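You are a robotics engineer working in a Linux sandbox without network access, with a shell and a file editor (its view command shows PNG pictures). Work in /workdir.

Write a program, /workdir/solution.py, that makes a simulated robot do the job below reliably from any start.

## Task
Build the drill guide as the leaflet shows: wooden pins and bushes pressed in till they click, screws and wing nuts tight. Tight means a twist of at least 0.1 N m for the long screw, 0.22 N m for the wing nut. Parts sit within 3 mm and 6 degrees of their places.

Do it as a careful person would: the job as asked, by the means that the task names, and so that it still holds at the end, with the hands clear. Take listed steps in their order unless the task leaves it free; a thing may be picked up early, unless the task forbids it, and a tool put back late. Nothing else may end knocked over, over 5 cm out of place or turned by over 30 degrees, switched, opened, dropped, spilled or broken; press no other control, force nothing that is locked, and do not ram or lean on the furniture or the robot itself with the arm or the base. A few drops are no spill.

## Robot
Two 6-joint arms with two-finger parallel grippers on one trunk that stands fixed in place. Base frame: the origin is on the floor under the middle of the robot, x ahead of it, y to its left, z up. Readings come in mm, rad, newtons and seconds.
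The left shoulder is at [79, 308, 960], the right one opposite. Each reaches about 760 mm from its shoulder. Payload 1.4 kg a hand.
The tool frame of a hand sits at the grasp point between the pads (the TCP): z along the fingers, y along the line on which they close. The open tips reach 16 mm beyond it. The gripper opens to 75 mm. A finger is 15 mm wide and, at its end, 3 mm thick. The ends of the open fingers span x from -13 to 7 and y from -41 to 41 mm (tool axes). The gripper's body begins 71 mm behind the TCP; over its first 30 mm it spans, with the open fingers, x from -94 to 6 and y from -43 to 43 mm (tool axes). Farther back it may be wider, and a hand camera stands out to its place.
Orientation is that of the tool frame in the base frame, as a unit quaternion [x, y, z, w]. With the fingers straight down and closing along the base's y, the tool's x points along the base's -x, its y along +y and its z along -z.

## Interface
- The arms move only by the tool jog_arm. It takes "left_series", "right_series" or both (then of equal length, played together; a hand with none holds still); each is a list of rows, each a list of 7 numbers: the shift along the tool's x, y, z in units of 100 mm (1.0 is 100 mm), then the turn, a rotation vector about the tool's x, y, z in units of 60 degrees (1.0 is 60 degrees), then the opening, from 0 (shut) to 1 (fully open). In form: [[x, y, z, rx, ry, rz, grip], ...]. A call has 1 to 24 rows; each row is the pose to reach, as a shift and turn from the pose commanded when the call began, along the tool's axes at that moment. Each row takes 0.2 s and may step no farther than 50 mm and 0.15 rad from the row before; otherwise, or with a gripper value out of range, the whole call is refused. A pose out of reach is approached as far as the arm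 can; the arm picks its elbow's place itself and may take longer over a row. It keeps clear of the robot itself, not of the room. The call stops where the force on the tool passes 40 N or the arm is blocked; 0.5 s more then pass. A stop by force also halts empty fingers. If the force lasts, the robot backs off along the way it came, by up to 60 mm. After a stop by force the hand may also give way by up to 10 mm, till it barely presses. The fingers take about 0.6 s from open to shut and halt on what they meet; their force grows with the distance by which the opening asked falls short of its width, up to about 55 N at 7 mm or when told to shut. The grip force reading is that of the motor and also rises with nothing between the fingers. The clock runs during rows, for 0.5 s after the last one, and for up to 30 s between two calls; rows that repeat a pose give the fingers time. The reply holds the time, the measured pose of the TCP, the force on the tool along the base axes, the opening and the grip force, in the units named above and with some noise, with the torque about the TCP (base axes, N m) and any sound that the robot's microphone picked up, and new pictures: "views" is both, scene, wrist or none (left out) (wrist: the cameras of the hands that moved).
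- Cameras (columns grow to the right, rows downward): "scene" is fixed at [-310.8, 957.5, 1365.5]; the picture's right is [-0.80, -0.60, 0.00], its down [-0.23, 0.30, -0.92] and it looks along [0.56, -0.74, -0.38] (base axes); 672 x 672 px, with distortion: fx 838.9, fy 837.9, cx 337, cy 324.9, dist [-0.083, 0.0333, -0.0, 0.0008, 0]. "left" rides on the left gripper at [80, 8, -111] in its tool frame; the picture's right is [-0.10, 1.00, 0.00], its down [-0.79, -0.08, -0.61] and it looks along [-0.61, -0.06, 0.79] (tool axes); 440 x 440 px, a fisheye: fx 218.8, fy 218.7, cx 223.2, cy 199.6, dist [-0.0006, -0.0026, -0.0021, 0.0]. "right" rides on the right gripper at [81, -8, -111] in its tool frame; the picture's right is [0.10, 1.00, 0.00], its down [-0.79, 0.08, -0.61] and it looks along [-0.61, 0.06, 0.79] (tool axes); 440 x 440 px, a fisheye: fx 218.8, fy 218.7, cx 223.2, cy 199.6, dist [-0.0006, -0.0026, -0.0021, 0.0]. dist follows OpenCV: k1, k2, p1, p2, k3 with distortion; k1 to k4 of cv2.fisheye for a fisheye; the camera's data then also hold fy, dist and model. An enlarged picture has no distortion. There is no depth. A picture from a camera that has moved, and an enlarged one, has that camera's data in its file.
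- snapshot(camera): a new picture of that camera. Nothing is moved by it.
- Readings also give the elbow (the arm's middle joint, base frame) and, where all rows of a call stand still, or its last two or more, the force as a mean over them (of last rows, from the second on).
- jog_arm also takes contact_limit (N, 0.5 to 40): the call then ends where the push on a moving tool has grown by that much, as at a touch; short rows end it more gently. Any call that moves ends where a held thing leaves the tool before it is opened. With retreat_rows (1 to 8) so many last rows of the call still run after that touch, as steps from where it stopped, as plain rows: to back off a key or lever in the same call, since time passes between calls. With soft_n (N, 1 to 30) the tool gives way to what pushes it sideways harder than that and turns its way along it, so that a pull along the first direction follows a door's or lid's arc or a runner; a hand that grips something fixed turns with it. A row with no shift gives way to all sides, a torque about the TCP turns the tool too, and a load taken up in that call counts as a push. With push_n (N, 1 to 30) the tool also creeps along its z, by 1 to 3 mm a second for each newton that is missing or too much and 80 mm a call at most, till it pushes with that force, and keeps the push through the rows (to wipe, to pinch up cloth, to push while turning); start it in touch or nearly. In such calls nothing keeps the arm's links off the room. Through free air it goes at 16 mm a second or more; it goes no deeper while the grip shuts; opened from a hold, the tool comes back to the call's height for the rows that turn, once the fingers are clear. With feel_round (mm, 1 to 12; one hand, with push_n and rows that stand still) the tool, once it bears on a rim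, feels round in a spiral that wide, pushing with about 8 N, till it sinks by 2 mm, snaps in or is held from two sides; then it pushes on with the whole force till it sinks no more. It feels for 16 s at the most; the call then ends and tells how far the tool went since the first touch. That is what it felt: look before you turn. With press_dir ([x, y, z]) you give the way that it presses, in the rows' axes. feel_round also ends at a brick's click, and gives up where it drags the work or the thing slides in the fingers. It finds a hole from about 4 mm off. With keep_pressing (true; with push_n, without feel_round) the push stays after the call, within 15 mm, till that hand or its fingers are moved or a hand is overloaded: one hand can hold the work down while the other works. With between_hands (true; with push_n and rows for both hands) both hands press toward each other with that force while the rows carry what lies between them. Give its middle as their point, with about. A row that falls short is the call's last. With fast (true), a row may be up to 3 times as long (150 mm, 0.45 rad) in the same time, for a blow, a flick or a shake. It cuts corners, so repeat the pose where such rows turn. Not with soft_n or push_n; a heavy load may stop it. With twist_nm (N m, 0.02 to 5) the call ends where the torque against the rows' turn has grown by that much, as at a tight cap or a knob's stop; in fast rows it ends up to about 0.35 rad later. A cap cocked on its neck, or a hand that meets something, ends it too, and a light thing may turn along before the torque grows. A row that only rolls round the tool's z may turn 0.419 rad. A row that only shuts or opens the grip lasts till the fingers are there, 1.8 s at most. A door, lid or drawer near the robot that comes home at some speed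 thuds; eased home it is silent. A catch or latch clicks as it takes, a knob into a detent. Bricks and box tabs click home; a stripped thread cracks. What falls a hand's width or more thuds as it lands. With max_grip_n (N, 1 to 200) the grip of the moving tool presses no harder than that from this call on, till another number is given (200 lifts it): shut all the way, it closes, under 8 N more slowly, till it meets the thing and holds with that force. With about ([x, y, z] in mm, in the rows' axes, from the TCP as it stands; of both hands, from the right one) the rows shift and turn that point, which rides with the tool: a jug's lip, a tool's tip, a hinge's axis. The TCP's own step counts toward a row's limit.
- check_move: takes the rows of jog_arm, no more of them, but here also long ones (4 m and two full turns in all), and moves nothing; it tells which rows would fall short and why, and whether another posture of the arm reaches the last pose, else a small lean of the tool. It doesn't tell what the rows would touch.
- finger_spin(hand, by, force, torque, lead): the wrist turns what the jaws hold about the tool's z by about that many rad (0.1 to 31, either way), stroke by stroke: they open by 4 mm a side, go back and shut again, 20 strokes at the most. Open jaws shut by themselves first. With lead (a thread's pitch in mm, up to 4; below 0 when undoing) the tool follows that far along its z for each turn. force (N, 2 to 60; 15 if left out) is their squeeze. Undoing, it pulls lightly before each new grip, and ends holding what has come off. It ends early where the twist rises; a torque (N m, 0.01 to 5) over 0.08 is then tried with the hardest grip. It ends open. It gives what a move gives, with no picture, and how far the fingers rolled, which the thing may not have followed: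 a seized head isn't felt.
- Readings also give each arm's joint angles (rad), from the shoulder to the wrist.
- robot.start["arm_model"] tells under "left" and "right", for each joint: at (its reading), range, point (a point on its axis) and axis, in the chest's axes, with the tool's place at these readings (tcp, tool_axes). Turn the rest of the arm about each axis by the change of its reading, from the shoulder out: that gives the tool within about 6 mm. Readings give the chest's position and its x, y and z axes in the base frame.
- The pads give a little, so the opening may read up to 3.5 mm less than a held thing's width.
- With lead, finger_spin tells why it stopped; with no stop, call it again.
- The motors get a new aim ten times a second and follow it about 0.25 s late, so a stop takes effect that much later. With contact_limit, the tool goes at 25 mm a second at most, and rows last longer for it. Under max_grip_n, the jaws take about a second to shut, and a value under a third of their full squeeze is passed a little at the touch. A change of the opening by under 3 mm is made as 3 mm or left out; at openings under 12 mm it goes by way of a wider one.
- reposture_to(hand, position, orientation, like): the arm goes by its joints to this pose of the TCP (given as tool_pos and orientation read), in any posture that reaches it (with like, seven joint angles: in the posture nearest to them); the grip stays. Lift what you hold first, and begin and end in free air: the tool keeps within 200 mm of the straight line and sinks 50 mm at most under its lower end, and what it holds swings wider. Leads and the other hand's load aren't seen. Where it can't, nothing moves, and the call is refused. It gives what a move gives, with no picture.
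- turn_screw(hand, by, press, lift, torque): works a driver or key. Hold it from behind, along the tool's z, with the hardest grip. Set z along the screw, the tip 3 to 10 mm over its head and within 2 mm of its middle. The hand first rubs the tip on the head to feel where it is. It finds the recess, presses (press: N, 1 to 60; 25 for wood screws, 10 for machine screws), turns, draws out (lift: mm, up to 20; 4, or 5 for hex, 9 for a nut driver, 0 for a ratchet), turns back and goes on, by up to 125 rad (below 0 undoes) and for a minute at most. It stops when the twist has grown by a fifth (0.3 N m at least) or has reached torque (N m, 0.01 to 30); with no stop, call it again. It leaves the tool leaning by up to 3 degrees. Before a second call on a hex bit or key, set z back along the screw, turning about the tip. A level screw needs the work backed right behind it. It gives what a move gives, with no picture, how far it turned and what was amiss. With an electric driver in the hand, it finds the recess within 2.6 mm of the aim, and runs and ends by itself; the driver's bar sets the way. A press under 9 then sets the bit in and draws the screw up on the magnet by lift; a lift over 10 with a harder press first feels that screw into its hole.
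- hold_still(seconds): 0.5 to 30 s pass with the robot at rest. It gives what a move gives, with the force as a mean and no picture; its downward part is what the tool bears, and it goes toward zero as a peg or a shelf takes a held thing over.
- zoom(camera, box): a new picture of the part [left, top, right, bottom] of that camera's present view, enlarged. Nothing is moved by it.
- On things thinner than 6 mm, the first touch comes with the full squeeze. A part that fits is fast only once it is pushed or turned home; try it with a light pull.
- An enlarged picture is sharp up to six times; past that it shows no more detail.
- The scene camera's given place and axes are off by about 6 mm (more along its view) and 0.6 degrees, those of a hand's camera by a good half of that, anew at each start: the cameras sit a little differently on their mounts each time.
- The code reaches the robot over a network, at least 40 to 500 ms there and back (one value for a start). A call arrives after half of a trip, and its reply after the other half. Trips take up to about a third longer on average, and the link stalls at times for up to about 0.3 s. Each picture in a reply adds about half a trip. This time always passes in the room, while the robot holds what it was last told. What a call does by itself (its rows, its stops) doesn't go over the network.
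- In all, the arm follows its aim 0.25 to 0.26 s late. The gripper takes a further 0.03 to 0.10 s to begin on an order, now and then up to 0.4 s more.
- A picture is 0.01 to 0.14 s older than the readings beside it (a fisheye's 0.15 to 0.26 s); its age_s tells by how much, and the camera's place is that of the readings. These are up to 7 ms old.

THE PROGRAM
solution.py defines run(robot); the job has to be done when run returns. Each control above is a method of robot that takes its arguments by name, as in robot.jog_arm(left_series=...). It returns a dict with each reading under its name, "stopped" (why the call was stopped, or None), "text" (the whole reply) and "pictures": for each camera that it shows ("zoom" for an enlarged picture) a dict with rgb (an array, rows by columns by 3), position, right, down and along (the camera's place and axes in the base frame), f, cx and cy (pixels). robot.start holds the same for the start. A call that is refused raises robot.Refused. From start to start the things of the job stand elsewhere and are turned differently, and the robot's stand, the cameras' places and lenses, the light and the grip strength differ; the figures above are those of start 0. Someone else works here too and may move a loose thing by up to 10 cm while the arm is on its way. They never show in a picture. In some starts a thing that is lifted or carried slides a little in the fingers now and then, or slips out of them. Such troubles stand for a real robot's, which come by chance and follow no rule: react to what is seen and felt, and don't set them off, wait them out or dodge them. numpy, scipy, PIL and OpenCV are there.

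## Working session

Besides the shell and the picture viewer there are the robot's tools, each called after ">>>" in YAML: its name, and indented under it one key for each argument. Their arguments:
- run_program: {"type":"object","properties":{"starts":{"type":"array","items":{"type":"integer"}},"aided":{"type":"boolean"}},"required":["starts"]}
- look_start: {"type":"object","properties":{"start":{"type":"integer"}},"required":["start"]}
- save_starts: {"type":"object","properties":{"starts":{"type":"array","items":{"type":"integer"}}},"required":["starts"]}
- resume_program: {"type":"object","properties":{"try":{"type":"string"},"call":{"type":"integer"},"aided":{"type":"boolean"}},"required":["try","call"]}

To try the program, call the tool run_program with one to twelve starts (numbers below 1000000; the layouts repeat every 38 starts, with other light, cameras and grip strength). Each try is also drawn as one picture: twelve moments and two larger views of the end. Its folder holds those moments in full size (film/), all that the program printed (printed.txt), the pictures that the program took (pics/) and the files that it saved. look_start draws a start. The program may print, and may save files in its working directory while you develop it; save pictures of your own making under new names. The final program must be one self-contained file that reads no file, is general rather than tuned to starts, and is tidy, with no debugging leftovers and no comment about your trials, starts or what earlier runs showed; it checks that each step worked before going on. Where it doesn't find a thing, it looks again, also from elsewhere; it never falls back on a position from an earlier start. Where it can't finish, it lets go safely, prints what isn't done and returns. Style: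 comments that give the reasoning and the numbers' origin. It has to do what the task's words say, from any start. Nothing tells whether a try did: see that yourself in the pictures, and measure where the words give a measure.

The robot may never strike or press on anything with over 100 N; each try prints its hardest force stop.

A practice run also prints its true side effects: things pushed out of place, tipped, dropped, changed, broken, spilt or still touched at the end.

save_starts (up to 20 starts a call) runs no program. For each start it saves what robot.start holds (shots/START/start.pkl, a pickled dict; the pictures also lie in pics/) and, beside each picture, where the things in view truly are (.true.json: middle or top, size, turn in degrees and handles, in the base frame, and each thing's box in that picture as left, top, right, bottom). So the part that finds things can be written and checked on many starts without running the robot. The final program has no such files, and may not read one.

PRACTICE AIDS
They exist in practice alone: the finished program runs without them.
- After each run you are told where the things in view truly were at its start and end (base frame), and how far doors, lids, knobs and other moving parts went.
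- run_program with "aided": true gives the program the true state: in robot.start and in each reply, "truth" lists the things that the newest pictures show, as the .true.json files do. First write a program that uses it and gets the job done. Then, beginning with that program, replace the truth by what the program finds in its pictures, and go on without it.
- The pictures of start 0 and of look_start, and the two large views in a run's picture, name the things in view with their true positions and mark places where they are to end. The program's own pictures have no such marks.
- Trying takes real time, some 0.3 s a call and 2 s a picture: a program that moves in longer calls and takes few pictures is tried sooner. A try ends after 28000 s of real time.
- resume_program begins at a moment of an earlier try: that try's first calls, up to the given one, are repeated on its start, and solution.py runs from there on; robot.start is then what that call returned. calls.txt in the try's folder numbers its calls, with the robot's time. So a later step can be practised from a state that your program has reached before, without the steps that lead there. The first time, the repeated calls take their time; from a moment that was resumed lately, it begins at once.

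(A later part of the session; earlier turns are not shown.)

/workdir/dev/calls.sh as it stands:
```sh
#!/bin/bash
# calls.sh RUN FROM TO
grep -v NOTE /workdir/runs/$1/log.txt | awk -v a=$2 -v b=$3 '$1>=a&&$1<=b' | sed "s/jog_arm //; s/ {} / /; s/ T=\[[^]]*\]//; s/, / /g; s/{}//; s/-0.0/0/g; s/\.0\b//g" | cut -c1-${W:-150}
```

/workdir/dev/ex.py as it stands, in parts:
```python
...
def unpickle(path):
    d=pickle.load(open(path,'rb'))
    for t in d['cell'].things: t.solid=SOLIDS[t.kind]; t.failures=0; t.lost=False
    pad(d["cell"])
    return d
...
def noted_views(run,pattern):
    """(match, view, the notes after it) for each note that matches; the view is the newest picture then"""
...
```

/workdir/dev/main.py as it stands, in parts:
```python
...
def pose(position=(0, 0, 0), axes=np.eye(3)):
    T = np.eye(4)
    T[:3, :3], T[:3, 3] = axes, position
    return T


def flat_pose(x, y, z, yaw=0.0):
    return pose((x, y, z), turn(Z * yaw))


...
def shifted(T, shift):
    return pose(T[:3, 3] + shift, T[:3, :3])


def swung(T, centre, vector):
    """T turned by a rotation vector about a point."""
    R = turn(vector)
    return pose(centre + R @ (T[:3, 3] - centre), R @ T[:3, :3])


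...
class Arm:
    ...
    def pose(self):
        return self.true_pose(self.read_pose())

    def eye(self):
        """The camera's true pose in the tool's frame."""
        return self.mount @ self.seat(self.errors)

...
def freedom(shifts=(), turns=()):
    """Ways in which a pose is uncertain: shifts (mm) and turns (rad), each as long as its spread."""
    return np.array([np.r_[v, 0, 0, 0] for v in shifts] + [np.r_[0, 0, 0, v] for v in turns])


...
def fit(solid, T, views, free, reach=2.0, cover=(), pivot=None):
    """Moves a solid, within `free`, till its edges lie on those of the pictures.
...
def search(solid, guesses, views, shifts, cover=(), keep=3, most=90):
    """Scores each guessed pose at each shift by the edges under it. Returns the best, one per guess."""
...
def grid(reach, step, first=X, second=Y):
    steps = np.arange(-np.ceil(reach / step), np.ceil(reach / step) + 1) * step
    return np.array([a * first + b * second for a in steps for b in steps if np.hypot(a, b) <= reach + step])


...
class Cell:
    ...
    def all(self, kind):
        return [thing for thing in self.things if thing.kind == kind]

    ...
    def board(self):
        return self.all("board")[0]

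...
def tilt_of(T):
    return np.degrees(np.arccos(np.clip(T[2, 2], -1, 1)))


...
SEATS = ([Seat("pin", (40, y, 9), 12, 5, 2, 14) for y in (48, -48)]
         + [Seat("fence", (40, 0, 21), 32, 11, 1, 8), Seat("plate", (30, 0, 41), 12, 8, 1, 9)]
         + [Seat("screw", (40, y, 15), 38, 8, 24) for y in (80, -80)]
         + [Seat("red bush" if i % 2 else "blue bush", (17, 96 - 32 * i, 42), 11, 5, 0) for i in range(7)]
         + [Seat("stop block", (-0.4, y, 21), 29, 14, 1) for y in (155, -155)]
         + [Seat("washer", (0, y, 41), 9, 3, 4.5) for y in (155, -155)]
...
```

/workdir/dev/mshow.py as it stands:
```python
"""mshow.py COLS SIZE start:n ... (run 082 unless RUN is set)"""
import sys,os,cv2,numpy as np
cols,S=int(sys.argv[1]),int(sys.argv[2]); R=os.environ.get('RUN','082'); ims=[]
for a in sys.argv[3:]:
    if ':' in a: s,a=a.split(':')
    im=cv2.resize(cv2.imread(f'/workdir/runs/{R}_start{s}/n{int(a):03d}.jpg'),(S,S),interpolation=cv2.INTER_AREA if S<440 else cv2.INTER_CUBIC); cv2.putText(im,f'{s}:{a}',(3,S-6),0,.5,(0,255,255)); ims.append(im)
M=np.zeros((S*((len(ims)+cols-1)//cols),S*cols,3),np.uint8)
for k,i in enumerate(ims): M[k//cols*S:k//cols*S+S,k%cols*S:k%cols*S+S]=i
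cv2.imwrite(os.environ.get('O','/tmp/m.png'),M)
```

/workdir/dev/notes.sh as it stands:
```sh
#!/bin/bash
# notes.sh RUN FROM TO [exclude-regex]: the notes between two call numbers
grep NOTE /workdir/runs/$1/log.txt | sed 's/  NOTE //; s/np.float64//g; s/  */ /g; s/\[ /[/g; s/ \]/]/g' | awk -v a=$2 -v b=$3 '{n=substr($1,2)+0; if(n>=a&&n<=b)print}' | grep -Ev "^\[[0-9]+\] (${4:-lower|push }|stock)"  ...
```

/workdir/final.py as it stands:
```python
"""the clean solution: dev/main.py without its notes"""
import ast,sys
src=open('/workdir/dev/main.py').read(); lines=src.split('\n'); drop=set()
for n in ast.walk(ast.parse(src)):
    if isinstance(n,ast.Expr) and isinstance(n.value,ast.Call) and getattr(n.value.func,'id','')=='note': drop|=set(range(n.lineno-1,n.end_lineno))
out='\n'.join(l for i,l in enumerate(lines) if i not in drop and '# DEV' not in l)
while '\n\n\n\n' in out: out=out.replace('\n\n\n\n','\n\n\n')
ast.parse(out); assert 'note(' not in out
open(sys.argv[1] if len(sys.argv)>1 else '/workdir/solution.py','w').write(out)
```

```bash
cd /workdir && cp solution.py /tmp/pack_086.py && python final.py && W=130 dev/notes.sh 086_start107 200 535 "lower|push |floor|candidate|work|felt|hop|pushed|high" | head -60; echo; W=130 dev/notes.sh 086_start112 200 570 "lower|push |floor|candidate|work|felt|hop|pushed|high" | head -70
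```

```text
[202] look screw 0.78 [-3.5 -2.5 -0.5] 84.69 -0.55 #11
[204] look board 0.86 [0.3 -0.2 -0.8] -0.09 #12
[209] pulled [-17.8 1.8 0.] [1.9 -1.4 -4.1] 7.10 [3.3, 0.0, -0.6]
[213] look board 0.86 [0.3 -0.8 -0.4] -3.00 #13
[218] look board 0.75 [-3.4 1.7 0.1] -3.03 #14
[223] pulled [-18. 2. 0.] [1.1 0.4 -1.9] 7.10 [9.2, -2.9, -2.5]
[227] look board 0.70 [0.5 0.5 0.] -0.60 #15
[232] look plate 0.93 [0.3 0.8 -0.3] 176.03 #16
[238] grip 49.60 50 [0.3 0.5 -0.4] [-0.2 -0.3 0.6]
[242] in hand plate 0.89 [-0.1 -1.4 -4.5] [-0. -0.3 -0.] #17
[255] look plate 0.84 [-1.2 0.4 0.7] -0.45 #18
[258] look fence 0.61 [0.8 2.2 -0.5] -0.09 #19
[258] look plate 0.43 [3.3 -2.6 -0.5] 1.15 #20
[265] grip 29.40 30 [0.3 -0. 0.2] [-0.2 0.1 -0.]
[268] in hand fence 0.73 [0.1 -0.7 -0.4] [0.2 0. 0.1] #21
[278] look fence 0.82 [0.4 0.3 -0.3] 179.76 #22
[278] look plate 0.68 [1.5 -6.9 -0.2] 0.56 #23
[282] look board 0.66 [0.5 -1.3 -0.] -0.57 #24
[282] look plate 0.58 [1.5 8.2 -0.4] -0.30 #25
[288] pulled [-52.2 5.3 -0.] [0.3 -0.6 -2.8] 6.80 [1.9, -0.3, -3.2]
[292] look board 0.60 [-0.3 -0. 0.] 8.65 #26
[292] look plate 0.63 [-3. 8.5 -0.4] 10.39 #27
[297] look board 0.80 [1.2 0.3 0.1] 8.60 #28
[297] look plate 0.76 [1.2 -4.8 -1.] 10.55 #29
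[303] pulled [-94.7 4.7 -0.] [-0.6 -6.9 -3.9] 7.10 [3.5, -3.5, -0.6]
[307] look board 0.69 [-1.4 -0.6 0.2] -8.16 #30
[307] look plate 0.77 [-2.4 15.6 -1.] -7.75 #31
[311] look board 0.64 [-1.9 -0.2 0.] -8.15 #32
[311] look plate 0.66 [0.4 1.5 0.1] -8.35 #33
[321] pulled [-68.4 10.3 -0.] [0.6 1.5 -4.7] 7.10 [2.6, 0.1, -0.1]
[325] look board 0.59 [0.9 -0.3 0.4] 3.62 #34
[325] look plate 0.72 [-3.6 -0.5 -0.] 4.93 #35
[330] look board 0.79 [-0.1 0.6 -0.4] 3.40 #36
[330] look plate 0.87 [0.7 -2.8 0.8] 4.55 #37
[336] pulled [-26.4 1. -0.] [0.4 -3.3 -3.] 7.10 [0.5, -2.1, -3.3]
[340] look board 0.80 [0.1 -0.6 -0.1] -1.30 #38
[340] look plate 0.86 [-0.9 -2. 0.6] -0.14 #39
[344] look board 0.62 [-1.3 -1.2 0.5] -1.00 #40
[344] look plate 0.76 [0.1 5.4 -0.2] -1.62 #41
[350] pulled [-7.4 1.2 0.] [2.1 -1.2 -2.9] 6.80 [2.4, -1.2, -1.4]
[354] look board 0.64 [1.3 0.3 0.6] -0.50 #42
[354] look plate 0.65 [-1.5 0.1 0.1] -2.42 #43
[354] plan pin [525. 246. 764.] 0 [(0.1, 'l', 21, True)]
[356] look pin 0.61 [-0.5 0.5 0.] 0.00 -0.00 #44
[363] grip 8.70 10 [0.4 0.2 1.6] [0.4 -0.8 0.4]
[367] in hand pin 0.88 [1.3 -1. -1.1] [-0.5 0.7 -0.1] #45
[377] in hand pin 0.84 [0. -0. -0.] [0.1 0. -0.1] #47
[386] in hand pin 0.68 [0. -0.1 -0.] [-0.1 -0. 0.1] #49
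[417] HEARD snap
[420] DONE 0 pin t=824 cpu=88
[420] plan pin [525. 288. 764.] 0 [(1.6, 'l', 33, True)]
[422] look pin 0.73 [-0.3 0.6 0.] 0.00 -0.06 #57
[434] grip 8.70 10 [0.3 -0.9 -0.3] [-0.4 0.4 -0.2]
[438] in hand pin 0.90 [0.7 -0.9 -0.5] [-0.2 1. 0.] #58
[439] seek 0.50 [1.5 -0.7 -1.4] -0.84 #60
[447] in hand pin 0.90 [-0. 0. -0.] [-0. 0. 0.1] #62
[486] HEARD snap
[489] DONE 1 pin t=938 cpu=91
[489] plan fence [331.7 -94.6 752.4] 0 [(3.9, 'r', 21, True)]
[491] look fence 0.82 [-0.4 0.9 -0.2] 179.82 #70

[202] look board 0.74 [-0.1 -1.1 0.1] -3.04 #14
[207] look board 0.70 [-0.5 0.4 -0.4] -3.15 #15
[213] pulled [-17.3 2.9 -0.] [0.7 -0.2 -2.6] 7.00 [4.0, -1.1, -1.0]
[217] look board 0.68 [0.3 0.1 0.5] 0.05 #16
[222] look plate 0.81 [-1.1 0.4 0.6] 0.09 #17
[229] grip 49.40 50 [1.2 0.1 1.2] [0.1 0.4 0.4]
[232] in hand plate 0.76 [-0.1 -0.2 -0.3] [-0.1 -0.1 -0.] #18
[244] look plate 0.79 [0.2 0.5 -0.8] 0.07 #19
[246] look fence 0.67 [0.3 0.6 -0.1] -0.14 #20
[246] look plate 0.80 [-0.4 1. -0.4] 0.18 #21
[256] grip 29.50 30 [0.4 0.6 1.2] [-0. -0.2 0.6]
[259] in hand fence 0.83 [0.1 0.3 -0.9] [-0. -0. -0.2] #22
[270] look fence 0.86 [0.7 0.1 -0.] 179.91 #23
[270] look plate 0.83 [1.4 -0. 0.5] -0.10 #24
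[273] look board 0.70 [0.5 -3.3 -0.4] -0.20 #25
[273] look plate 0.85 [-0.8 0.3 -0.3] -0.23 #26
[279] pulled [-46.9 7.7 -0.] [2.4 -8. -2.] 7.00 [3.9, -4.0, -1.2]
[283] look board 0.65 [-1. -0.8 0.3] -7.76 #27
[283] look plate 0.80 [-1.9 0.6 0.1] -8.71 #28
[287] look board 0.71 [-0.3 1. 0.] -7.65 #29
[287] look plate 0.77 [-0. -0.8 0.1] -8.66 #30
[292] pulled [-89.6 18.5 -0.] [0.8 -0.3 -0.1] 6.80 [1.9, -1.1, -1.6]
[296] look board 0.65 [-0.5 0.3 0.4] 8.00 #31
[296] look plate 0.77 [2.9 -48.7 0.1] 8.21 #32
[301] look board 0.59 [-0.8 -0.7 -0.2] 7.99 #33
[301] look plate 0.75 [-0.5 0.6 -0.2] 8.21 #34
[307] pulled [-78.6 6.8 -0.] [-0.7 -8.8 -2.9] 7.00 [1.7, -4.7, -2.4]
[311] look board 0.65 [-0.8 -0.7 0.4] -5.91 #35
[311] look plate 0.84 [-3.8 0.3 0.1] -7.43 #36
[315] look board 0.70 [-1.1 -1.3 -0.3] -6.00 #37
[315] look plate 0.76 [-0.1 0.4 -0.] -7.75 #38
[321] pulled [-34.6 8.8 -0.] [2.9 -1.6 -2.2] 7.00 [3.1, -0.2, -0.9]
[325] look board 0.69 [0.2 -0.5 0.2] -0.40 #39
[325] look plate 0.78 [-0.2 0.2 0.2] -2.11 #40
[325] plan pin [525. 246. 764.] 0 [(0.1, 'l', 21, True)]
[327] look pin 0.73 [1.6 0.7 0.] 0.00 -0.00 #41
[334] grip 8.60 10 [-0.3 0.3 -0.4] [-0.1 0.1 0.6]
[338] in hand pin 0.93 [0.1 -0.4 -1.3] [-0.1 1.1 0.1] #42
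[348] in hand pin 0.90 [0. -0.1 0.] [-0.1 0. 0.] #44
[359] HEARD snap
[363] DONE 0 pin t=643 cpu=95
[363] plan pin [525. 288. 764.] 0 [(1.5, 'l', 33, True)]
[365] look pin 0.76 [0. 0.4 0.] 0.00 -0.00 #48
[370] grip 8.60 10 [0.2 0.1 -0.4] [-0.2 0. 0.1]
[374] in hand pin 0.90 [0.8 -1. -0.8] [-0.3 0.4 0.2] #49
[384] in hand pin 0.87 [-0.2 0.1 -0.] [-0. -0. 0.1] #51
[395] in hand pin 0.88 [-0.1 0.2 -0.] [0.1 0. 0.1] #53
[406] HEARD snap
[410] DONE 1 pin t=702 cpu=97
[410] plan fence [330.1 -85.5 752.4] 0 [(1.8, 'r', 27, True)]
[415] look fence 0.76 [-0.9 0.2 0.1] -179.95 #57
[415] look plate 0.79 [-1.3 -1.2 0.3] -1.58 #58
[423] grip 29.50 30 [1. 0.7 1.1] [-0.1 -0.3 0.3]
[426] in hand fence 0.78 [0. -0.1 -0.5] [0. -0.1 0.] #59
[434] HEARD thud, thud
[445] seek 0.42 [-0.3 0. 0.1] -0.64 #62
[445] DONE 2 fence t=754 cpu=100
[445] plan plate [381.4 -140.1 769.6] 1 [(0.5, 'r', 21, True)]
[448] look plate 0.22 [10.8 1. 0.] -0.41 #65
[448] TROUBLE the plate is not where it was seen
[456] seek 0.71 [0.2 -1.1 -0.6] -0.53 #66
[456] slab guesses [(array([388., -138., 769.]), 1, (0.16)), (array([300., -187., 746.]), 11, (0.28)), (array([485., -87., 752.]),
[458] look plate 0.10 [-8.5 6.8 -0.] -0.55 #67
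[460] look plate 0.00 [-6. -4.5 0.] -0.83 #68
[462] look plate 0.00 [-7.5 -4.5 0.] -0.80 #69
[538] slab guesses [(array([390., -139., 769.]), 1, (0.14)), (array([477., -119., 760.]), 1, (0.22)), (array([477., -109., 750.]),
[540] look plate 0.62 [-1.8 62.2 -1.4] -1.96 #70
[540] plan plate [475.8 -30.5 759.] 2 []
[540] plan plate [475.8 -30.5 759.] 2 []
[544] look blue bush 0.93 [-0.5 -0.6 -0.] 0.00 -0.00 #71
```

View /workdir/runs/086_start89/film.png

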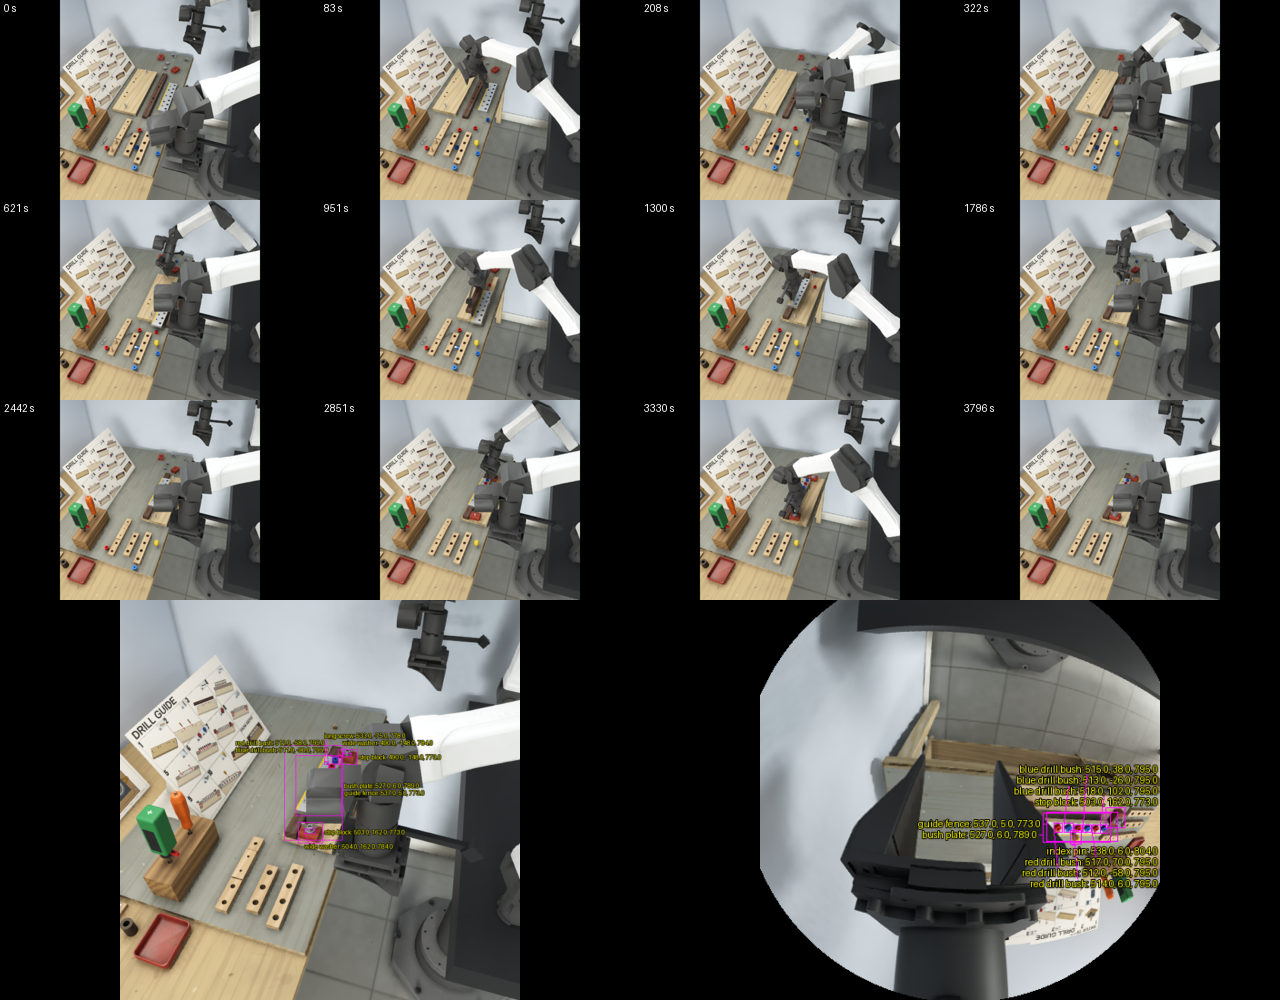

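```bash
cd /workdir && W=130 dev/notes.sh 086_start107 489 535 "push |candidate" | head -24; W=125 dev/calls.sh 086_start107 489 507; echo; W=130 dev/notes.sh 086_start112 410 446 "push |candidate" | head -40;  W=125 dev/calls.sh 086_start112 423 440; RUN=086 python dev/mshow.py 3 440 107:70 71 72 112:58 60 61
```

```text
[489] work pin 0.88 [0.4 -0.3 0.] -0.48 #68
[489] high pin 0.76 [-0.6 -0.1 -1.3] #69
[489] DONE 1 pin t=938 cpu=91
[489] plan fence [331.7 -94.6 752.4] 0 [(3.9, 'r', 21, True)]
[491] look fence 0.82 [-0.4 0.9 -0.2] 179.82 #70
[491] look plate 0.75 [0.6 -0.1 -0.5] 0.81 #71
[497] lower [3.1 0.8 0.4] 0.00
[503] grip 23.20 30 [0.3 1.7 -0.4] [-0.3 6. 0.2]
[505] HEARD thud
[505] plan fence [331.3 -93.8 752.2] 0 [(2.9, 'r', 27, True)]
[507] look fence 0.42 [9.8 -3.9 0.] 179.72 #72
[507] look plate 0.82 [1.6 -1.5 -0.9] 0.60 #73
[507] TROUBLE the fence is not where it was seen
[523] seek 0.64 [0.1 -2. 0.3] -0.42 #74
[523] slab guesses [(array([341., -100., 752.]), 0, (0.4)), (array([341., -122., 782.]), 0, (0.38)), (array([306., -163., 748.]), 
[525] look fence 0.35 [-7.8 2.4 -0.2] 179.70 #75
[525] look plate 0.87 [-0.7 1.7 -0.4] 1.30 #76
[527] look fence 0.37 [-8. 3. 0.2] 178.94 #77
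[527] look plate 0.87 [1.6 -1.7 -0.1] 0.96 #78
[529] look fence 0.50 [-8.3 -1.6 -0.] 179.82 #79
[529] look plate 0.83 [-1.3 0.7 -0.3] 1.19 #80
[529] plan fence [333.1 -101.5 752.2] 0 [(3.1, 'r', 27, True)]
[531] look fence 0.41 [7.8 1. -0.] 179.80 #81
[531] look plate 0.84 [-0.1 2.2 0.] 0.79 #82
489 zoom r
490 r n=22 [101.3 106.3 7.8 -18.1 -4.5 -57.1 36] -> t=945.1 p=[384.1 -52.7 793.4] F=[-0.2 -1.3 0.3] w=36/0.2 {"right joints a
491 snapshot r
492 r n=6 [4.6 -0.5 17.6 0 0 -0.1 36] -> t=947.7 p=[384.3 -51.5 777.4] F=[-0.4 -1 1.6] w=36/0.3 {"right joints allow a turn a
493 r n=3 [0.4 1.3 4.8 -0.4 -0.2 0 36] -> t=949.1 p=[378.4 -51.1 771.8] F=[-2.8 -2.9 3.4] w=36/0.9 {"right joints allow a tur
494 r n=3 [-1 -3.5 0 0.7 -0.2 -0.3 36] -> t=950.5 p=[378.3 -50.5 769.4] F=[-1.3 -0.4 2.1] w=36/0.7 {"right joints allow a tur
495 r n=3 [-0.5 -3.5 -0.1 0.8 -0.1 -0.2 36] -> t=951.9 p=[379.2 -51.1 769.5] F=[-2.3 -1.2 1.5] w=36/0 {"right joints allow a 
496 r n=3 [-1 -2.7 0.1 0.6 -0.2 -0.2 36] -> t=953.3 p=[379 -50.8 769.1] F=[-1 -0.2 2.2] w=36.3/0.7 {"right joints allow a tur
497 r n=3 [-0.7 -2.9 0 0.6 -0.2 -0.2 36] -> t=954.7 p=[379.3 -50.8 768.1] F=[-0.6 0.1 1.1] w=36.3/1.1 {"right joints allow a 
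498 r n=3 [-0.7 -2.7 0.1 0.6 -0.2 -0.2 36] -> t=956.1 p=[379.6 -51 767.7] F=[-3.6 -2.8 1.4] w=36.3/1.7 {"right joints allow a
499 r n=3 [-0.9 -2.4 0.1 0.5 -0.2 -0.2 36] -> t=957.5 p=[379.4 -51.4 766.4] F=[-9.2 -4.5 2.1] w=36.3/1.6 {"right joints allow
500 r n=3 [-1.9 -2.5 -1.7 0.5 -0.3 -0.2 36] -> t=958.9 p=[379.3 -51.2 766.4] F=[-0.7 -0.8 1.3] w=36.3/1.2 {"right joints allo
501 r n=3 [-1.7 -2.7 -1.7 0.6 -0.2 -0.2 36] -> t=960.3 p=[379.4 -51.2 766.3] F=[-1.5 0.8 0.4] w=36.3/1.5 {"right joints allow
502 r n=3 [-1.7 -2.6 -1.7 0.5 -0.2 -0.2 36] -> t=961.8 p=[380.7 -50.5 768.8] F=[-1.4 0.1 1] w=36.3/1.1 {"right joints allow a
503 r n=3 [0 0 0 0 0 0 24] -> t=963.6 p=[374.7 -50.2 769.1] F=[-2.3 0.9 2.1] w=23.2/6.9 {"right joints allow a turn about the
504 r n=3 [0 0 0 0 0 0 36] -> t=965.2 p=[380.1 -48.5 769.2] F=[-2.3 0.1 1.5] w=36.3/1.7 {"right joints allow a turn about the
505 r n=8 [0.6 25.5 -21.3 -5.5 1.9 1.7 36] -> t=967.6 p=[377 -49.6 790.2] F=[-0.4 -0.3 -1.8] w=36/0.2 {"right joints allow a 
506 r n=9 [7.3 -3.3 9.9 0.2 -6.1 0.3 36] -> t=971.1 p=[383.2 -51.4 785.3] F=[3.2 2.8 0.4] w=36/0 {"right joints allow a turn 
507 snapshot r

[410] work pin 0.93 [-0.2 -2.3 0.] -0.78 #55
[410] high pin 0.91 [-0.1 0.3 -0.5] #56
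[410] DONE 1 pin t=702 cpu=97
[410] plan fence [330.1 -85.5 752.4] 0 [(1.8, 'r', 27, True)]
[415] look fence 0.76 [-0.9 0.2 0.1] -179.95 #57
[415] look plate 0.79 [-1.3 -1.2 0.3] -1.58 #58
[417] lower [-0.5 -0.1 -6.8] 0.00
[418] lower [-1.1 -0.8 -4.4] 0.35
[419] lower [-0.2 -0.2 -2.5] 0.80
[420] lower [-0. -0.2 -0.5] 1.70
[421] lower [0.7 0.4 1.4] 1.40
[423] grip 29.50 30 [1. 0.7 1.1] [-0.1 -0.3 0.3]
[426] in hand fence 0.78 [0. -0.1 -0.5] [0. -0.1 0.] #59
[426] work fence 0.80 [-0.2 -0.9 0.] -0.76 #60
[429] lower [-0.3 -0.5 -6.5] 0.00
[430] lower [1.1 0.3 -3.4] -0.30
[431] lower [0.1 -0.4 -2.5] -0.10
[432] lower [-0. -0.2 0.1] -0.40
[433] lower [-0.1 -0.4 2.4] 0.10
[434] HEARD thud, thud
[434] lower [-0.7 -0.4 7.1] -1.20
[435] lower [-0.7 -0. 10.7] -0.50
[436] lower [-0.5 0.1 16.1] -0.20
[437] lower [-0.6 -0.2 19.9] 1.00
[438] lower [-0.3 0.2 25.2] -0.60
[439] lower [-0.6 0.3 30.2] 0.90
[440] lower [-0.1 -0.5 32.4] 0.70
[441] lower [-0.4 -0.1 32.5] 0.10
[441] hop [-0. -0.2 -32.5] 32.45 [0. 0. 0.] [0.4 0.2 -0.]
[441] lower [0. 0. 32.5] 0.10
[441] pushed [0. 0. -32.5] 32.45
[444] work fence 0.69 [0.8 0.2 0.] -0.64 #61
[445] seek 0.42 [-0.3 0. 0.1] -0.64 #62
[445] work fence 0.68 [0.1 0.1 0.] -0.62 #63
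[445] high fence 0.82 [-0.6 0.2 -0.2] #64
[445] DONE 2 fence t=754 cpu=100
[445] plan plate [381.4 -140.1 769.6] 1 [(0.5, 'r', 21, True)]
423 r n=3 [0 0 0 0 0 0 0] -> t=727.6 p=[381.5 -38.3 760.1] F=[-2.6 -1.5 2.1] w=29.5/56 {"right joints allow a turn about the 
424 r n=10 [-20.9 -3.8 -35.1 0.8 -1 -0.5 0] -> t=730.1 p=[380.8 -39.3 788.4] F=[-0.6 -0.4 -3] w=29.5/55.2 {"right joints allo
425 r n=16 [-7 -98 -38.2 0.9 0.1 0.4 0] -> t=734 p=[480.1 -44.6 829.2] F=[-3.5 -0.7 -1.4] w=29.5/55.2 {"right joints allow a 
426 snapshot r
427 r n=8 [2.7 -41 1.1 0 0 0 0] -> t=736.4 p=[520.6 -45.6 827] F=[-5.2 -1.6 -2] w=29.5/55.5 {"right joints allow a turn about
428 r n=3 [4.4 -0.2 4.5 0.1 0.3 0.2 0] -> t=737.6 p=[522 -47 822.7] F=[0.4 0.9 -0.5] w=29.5/55.4 {"right joints allow a turn 
429 r n=3 [0.6 1 -0.3 -0.2 0.1 0.2 0] -> t=738.7 p=[521.1 -47.3 821.2] F=[-1.3 -0.5 0.4] w=29.5/55.4 {"right joints allow a t
430 r n=2 [1.6 0.2 2.6 0 0.1 0 0] -> t=739.7 p=[519.7 -48.1 818.1] F=[0.5 0.4 -0.2] w=29.5/55.4 {"right joints allow a turn a
431 r n=2 [1.1 -0.8 2.8 0.2 0 -0.1 0] -> t=740.7 p=[520.8 -47.3 817.2] F=[0.1 0.7 -0.3] w=29.5/55.2 {"right joints allow a tu
432 r n=2 [1.6 0 2.6 0 0.1 0 0] -> t=741.6 p=[520.9 -47.5 814.6] F=[-0.6 0 -0.6] w=29.5/55.2 {"right joints allow a turn abou
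433 r n=2 [1.5 0 2.6 0 0 0 0] -> t=742.6 p=[520.9 -47.3 812.3] F=[-2.7 -1.5 -0.1] w=29.5/55.8 {"right joints allow a turn abo
434 r n=2 [1.6 0 2.6 0 0 0 0] -> t=743.6 p=[521.6 -47.3 807.6] F=[10.8 4.6 -1.4] w=29.5/55.3 {"right joints allow a turn abou
435 r n=2 [2.4 0.5 4.4 -0.1 0.1 0.1 0] -> t=744.5 p=[521.6 -47.6 804] F=[0.8 0.6 -0.7] w=29.5/55.3 {"right joints allow a tur
436 r n=2 [2.2 0.5 4.5 -0.1 0 0 0] -> t=745.5 p=[521.4 -47.7 798.6] F=[0.3 1.3 -0.4] w=29.5/55 {"right joints allow a turn ab
437 r n=2 [2.1 0.3 4.5 -0.1 0 0 0] -> t=746.5 p=[521.5 -47.4 794.8] F=[0.2 -0.5 0.8] w=29.5/55.4 {"right joints allow a turn 
438 r n=2 [2.3 0.3 4.4 -0.1 0 0 0] -> t=747.5 p=[521.3 -47.7 789.5] F=[-2.4 -0.5 -0.8] w=29.5/55.8 {"right joints allow a tur
439 r n=2 [2.1 0.2 4.5 0 0 0 0] -> t=748.4 p=[521.5 -47.8 784.5] F=[0.4 0.5 0.7] w=29.5/55.3 {"right joints allow a turn abou
440 r n=2 [1.4 0.3 3.3 -0.1 0 0 0] -> t=749.4 p=[521.1 -47 782.3] F=[-3.5 -1.9 0.5] w=29.5/54.7 {"right joints allow a turn a
```

View /tmp/m.png

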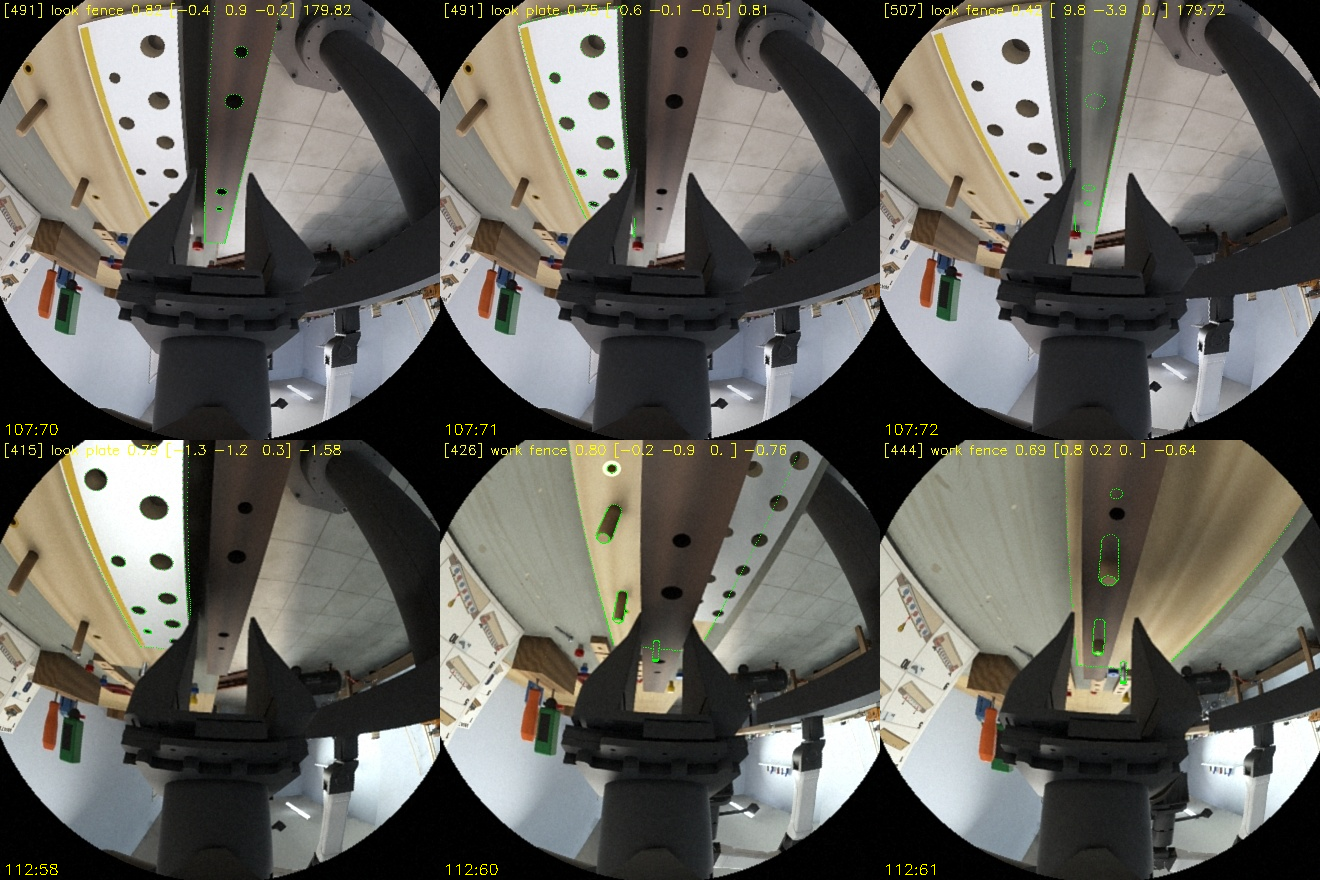

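```bash
cd /workdir && W=110 dev/calls.sh 086_start107 263 277 | grep -v "snapshot"; grep -n '"board"' src/20_bench.py | cut -c1-200; for s in 83 86 89 92 104 107 111 112; do echo "$s $(grep calibrated runs/086_start$s/log.txt | sed 's/np.float64//g' | cut -c1-80) | $(grep -m1 'plan fence' runs/086_start$s/log.txt | cut -c8-70) | $(grep -m1 'plan plate' runs/086_start$s/log.txt | cut -c8-50)"; done; cat > /tmp/p.py <<'E'
import sys; sys.path.insert(0,'/workdir/dev')
from ex import *
main.note=lambda *a:None
cell,out=noted_views('086_start112',r'\[(426)\] work fence')
c=unpickle('/workdir/runs/086_start112/s1.pk')['cell']; v=out[0][1](); p=c.all('plate')[0]; f=c.all('fence')[0]
F=shifted(c.board.pose@SEATS[2].local,44*Z-42*c.board.pose[:3,0]); cover=[(f.solid,F)]
print('board',c.board.pose[:3,3],'plate',p.pose[:3,3])
gs=[swung(p.pose@flat_pose(0,0,0,y),p.middle,Y*t) for y in np.radians(np.arange(-9,10,3)) for t in np.radians((0,-10,-20,-30))]
for T in search(p.solid,gs,[v],grid(30,2),cover,keep=4,most=200):
    T,s=fit(p.solid,T,[v],freedom(4*np.eye(3),0.06*np.eye(3)),3,cover); print('%.2f'%s,T[:3,3],round(tilt_of(T)))
cv2.imwrite('/tmp/m.png',cv2.resize(v.rgb[:260,110:440,::-1],None,fx=3,fy=3,interpolation=cv2.INTER_CUBIC))
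c=unpickle('/workdir/runs/086_start107/s1.pk')['cell']; print('107 board',c.board.pose[:3,3],'plate',c.all('plate')[0].pose[:3,3])
E
OMP_NUM_THREADS=1 timeout 60 python /tmp/p.py
```

```text
263 r n=2 [0.7 0.2 1.8 -0.1 0 0 40] -> t=539.3 p=[504.9 -67.1 761.9] F=[-2.8 -1.3 1.1] w=39.7/0.1 {"right join
264 r n=3 [0 0 0 0 0 0 24] -> t=540.9 p=[504.8 -66.8 762] F=[1 0.4 1.2] w=29.8/30.1 {"right joints allow a tur
265 r n=3 [0 0 0 0 0 0 0] -> t=542.3 p=[504.8 -66.9 762] F=[2 0.5 1.3] w=29.4/48.9 {"right joints allow a turn
266 r n=10 [-13.1 -0.5 -38.1 0.9 -0.5 -0.1 0] -> t=545.1 p=[503.3 -68.7 789.1] F=[-0.5 -0.1 -2.7] w=29.4/49.1 
267 r n=18 [-0.2 122.9 31.1 -0.2 0.5 -0.1 0] -> t=549.5 p=[381.3 -55.8 769.9] F=[2.4 0.9 -1.7] w=29.4/49.5 {"r
269 r n=4 [1.2 -0.2 5.8 0 -0.2 0.2 0] -> t=551.7 p=[381.1 -53.1 768.4] F=[0.1 -0.4 -0.4] w=29.4/49.3 {"right j
270 r n=2 [0.8 -0.1 2.9 0 0 0 0] -> t=552.9 p=[381.8 -52.9 766.5] F=[0 -0.5 -0.2] w=29.4/48.8 {"right joints a
271 r n=2 [1 0.3 2.9 -0.1 0 0 0] -> t=554.1 p=[382 -52.1 763.8] F=[0.1 0.1 -0.5] w=29.4/48.9 {"right joints al
272 r n=2 [1.5 0.4 2.7 -0.1 0.1 0.1 0] -> t=555.3 p=[381.8 -52.3 762.1] F=[1.4 -0.2 0.3] w=29.4/49.5 {"right j
273 r n=2 [1.3 0.3 2.7 -0.1 0.1 0.1 0] -> t=556.5 p=[382 -52.4 761.7] F=[1.1 -0.3 2] w=29.4/49.5 {"right joint
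274 r n=2 [5.4 3.4 4.1 -0.7 0.9 0.3 0] -> t=557.7 p=[382.1 -52.7 761.6] F=[-2.2 -2 3.9] w=29.4/49.7 {"right jo
275 r n=4 [-4.9 -2.9 -8.8 0.6 -0.6 -0.2 0] -> t=559.4 p=[382.3 -52.8 761.9] F=[0.3 0.4 0.3] w=29.4/49 {"right 
276 r n=3 [0 0 0 0 0 0 40] -> t=561 p=[382.3 -52.8 761.9] F=[0.6 0.3 -0.3] w=39.7/0 {"right joints allow a tur
277 r n=8 [-7.4 1 -23.5 0 0 0.2 40] -> t=563.4 p=[380.7 -54.6 782.6] F=[0 -0.7 -1.3] w=39.7/0.3 {"right joints
31:    "board": Solid([block((-65, 65), (-180, 180), (3, 21))]
83   NOTE [94] calibrated [-1.9 49.5 -2.2] [11.8 50.1 -7.8] [(0.7), (0.62), (0.61)] | [406] plan fence [ 331.8 -146.   752.7] 0 [(0.0, 'r', 15, True) | [437] plan plate [ 438.4 -137.1  769.5] 1 [
86   NOTE [93] calibrated [36.6 53.3  4. ] [43.  49.4 -4.2] [(0.73), (0.63), (0.67) | [398] plan fence [ 331.1 -143.3  751.9] 0 [(0.0, 'r', 15, True) | [430] plan plate [ 466.9 -130.2  769.3] 0 [
89   NOTE [91] calibrated [-95.5 -99.8  -6.5] [-113.1  -99.8   -7.5] [(0.79), (0.65 | [449] plan fence [328.1 -90.5 752.9] 0 [] | [593] plan plate [360.6 -17.4 769.6] 1 [(1.
92   NOTE [97] calibrated [-56.8  -0.5  -5.1] [-45.6  -0.9  -2.1] [(0.75), (0.62),  | [527] plan fence [ 330.8 -110.2  753.1] 0 [] | [597] plan plate [ 391.3 -106.9  770. ] 0 [
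104   NOTE [93] calibrated [  4.8 -99.4  -7.6] [ -11.1 -103.8   -5.1] [(0.75), (0.66 | [447] plan fence [330.5 -94.8 752.4] 0 [(0.1, 'l', 21, True)] | [480] plan plate [ 404.2 -102.6  768.2] 0 [
107   NOTE [93] calibrated [-42.7 -47.8   1.6] [-64.7 -49.8  -3.9] [(0.74), (0.61),  | [489] plan fence [331.7 -94.6 752.4] 0 [(3.9, 'r', 21, True)] | 
111   NOTE [87] calibrated [   3.9 -153.6   -3.6] [   2.4 -152.8   -3.8] [(0.73), (0 | [425] plan fence [ 329.7 -130.5  752.2] 0 [(0.0, 'l', 15, True) | [460] plan plate [ 418.5 -120.7  769.5] 0 [
112   NOTE [92] calibrated [-46.5 -50.3  -6.7] [-56.3 -52.3  -1.6] [(0.74), (0.59),  | [410] plan fence [330.1 -85.5 752.4] 0 [(1.8, 'r', 27, True)] | [445] plan plate [ 381.4 -140.1  769.6] 1 [
board [430.6 -92.9 742.2] plate [ 382.  -138.1  763.4]
0.92 [ 383.1 -140.3  763.3] 0
0.92 [ 383.2 -140.4  763.4] 0
0.92 [ 383.1 -140.4  763.3] 0
0.92 [ 383.2 -140.4  763.4] 0
107 board [431.9 -98.9 741.2] plate [383.9 -83.1 764.5]
```

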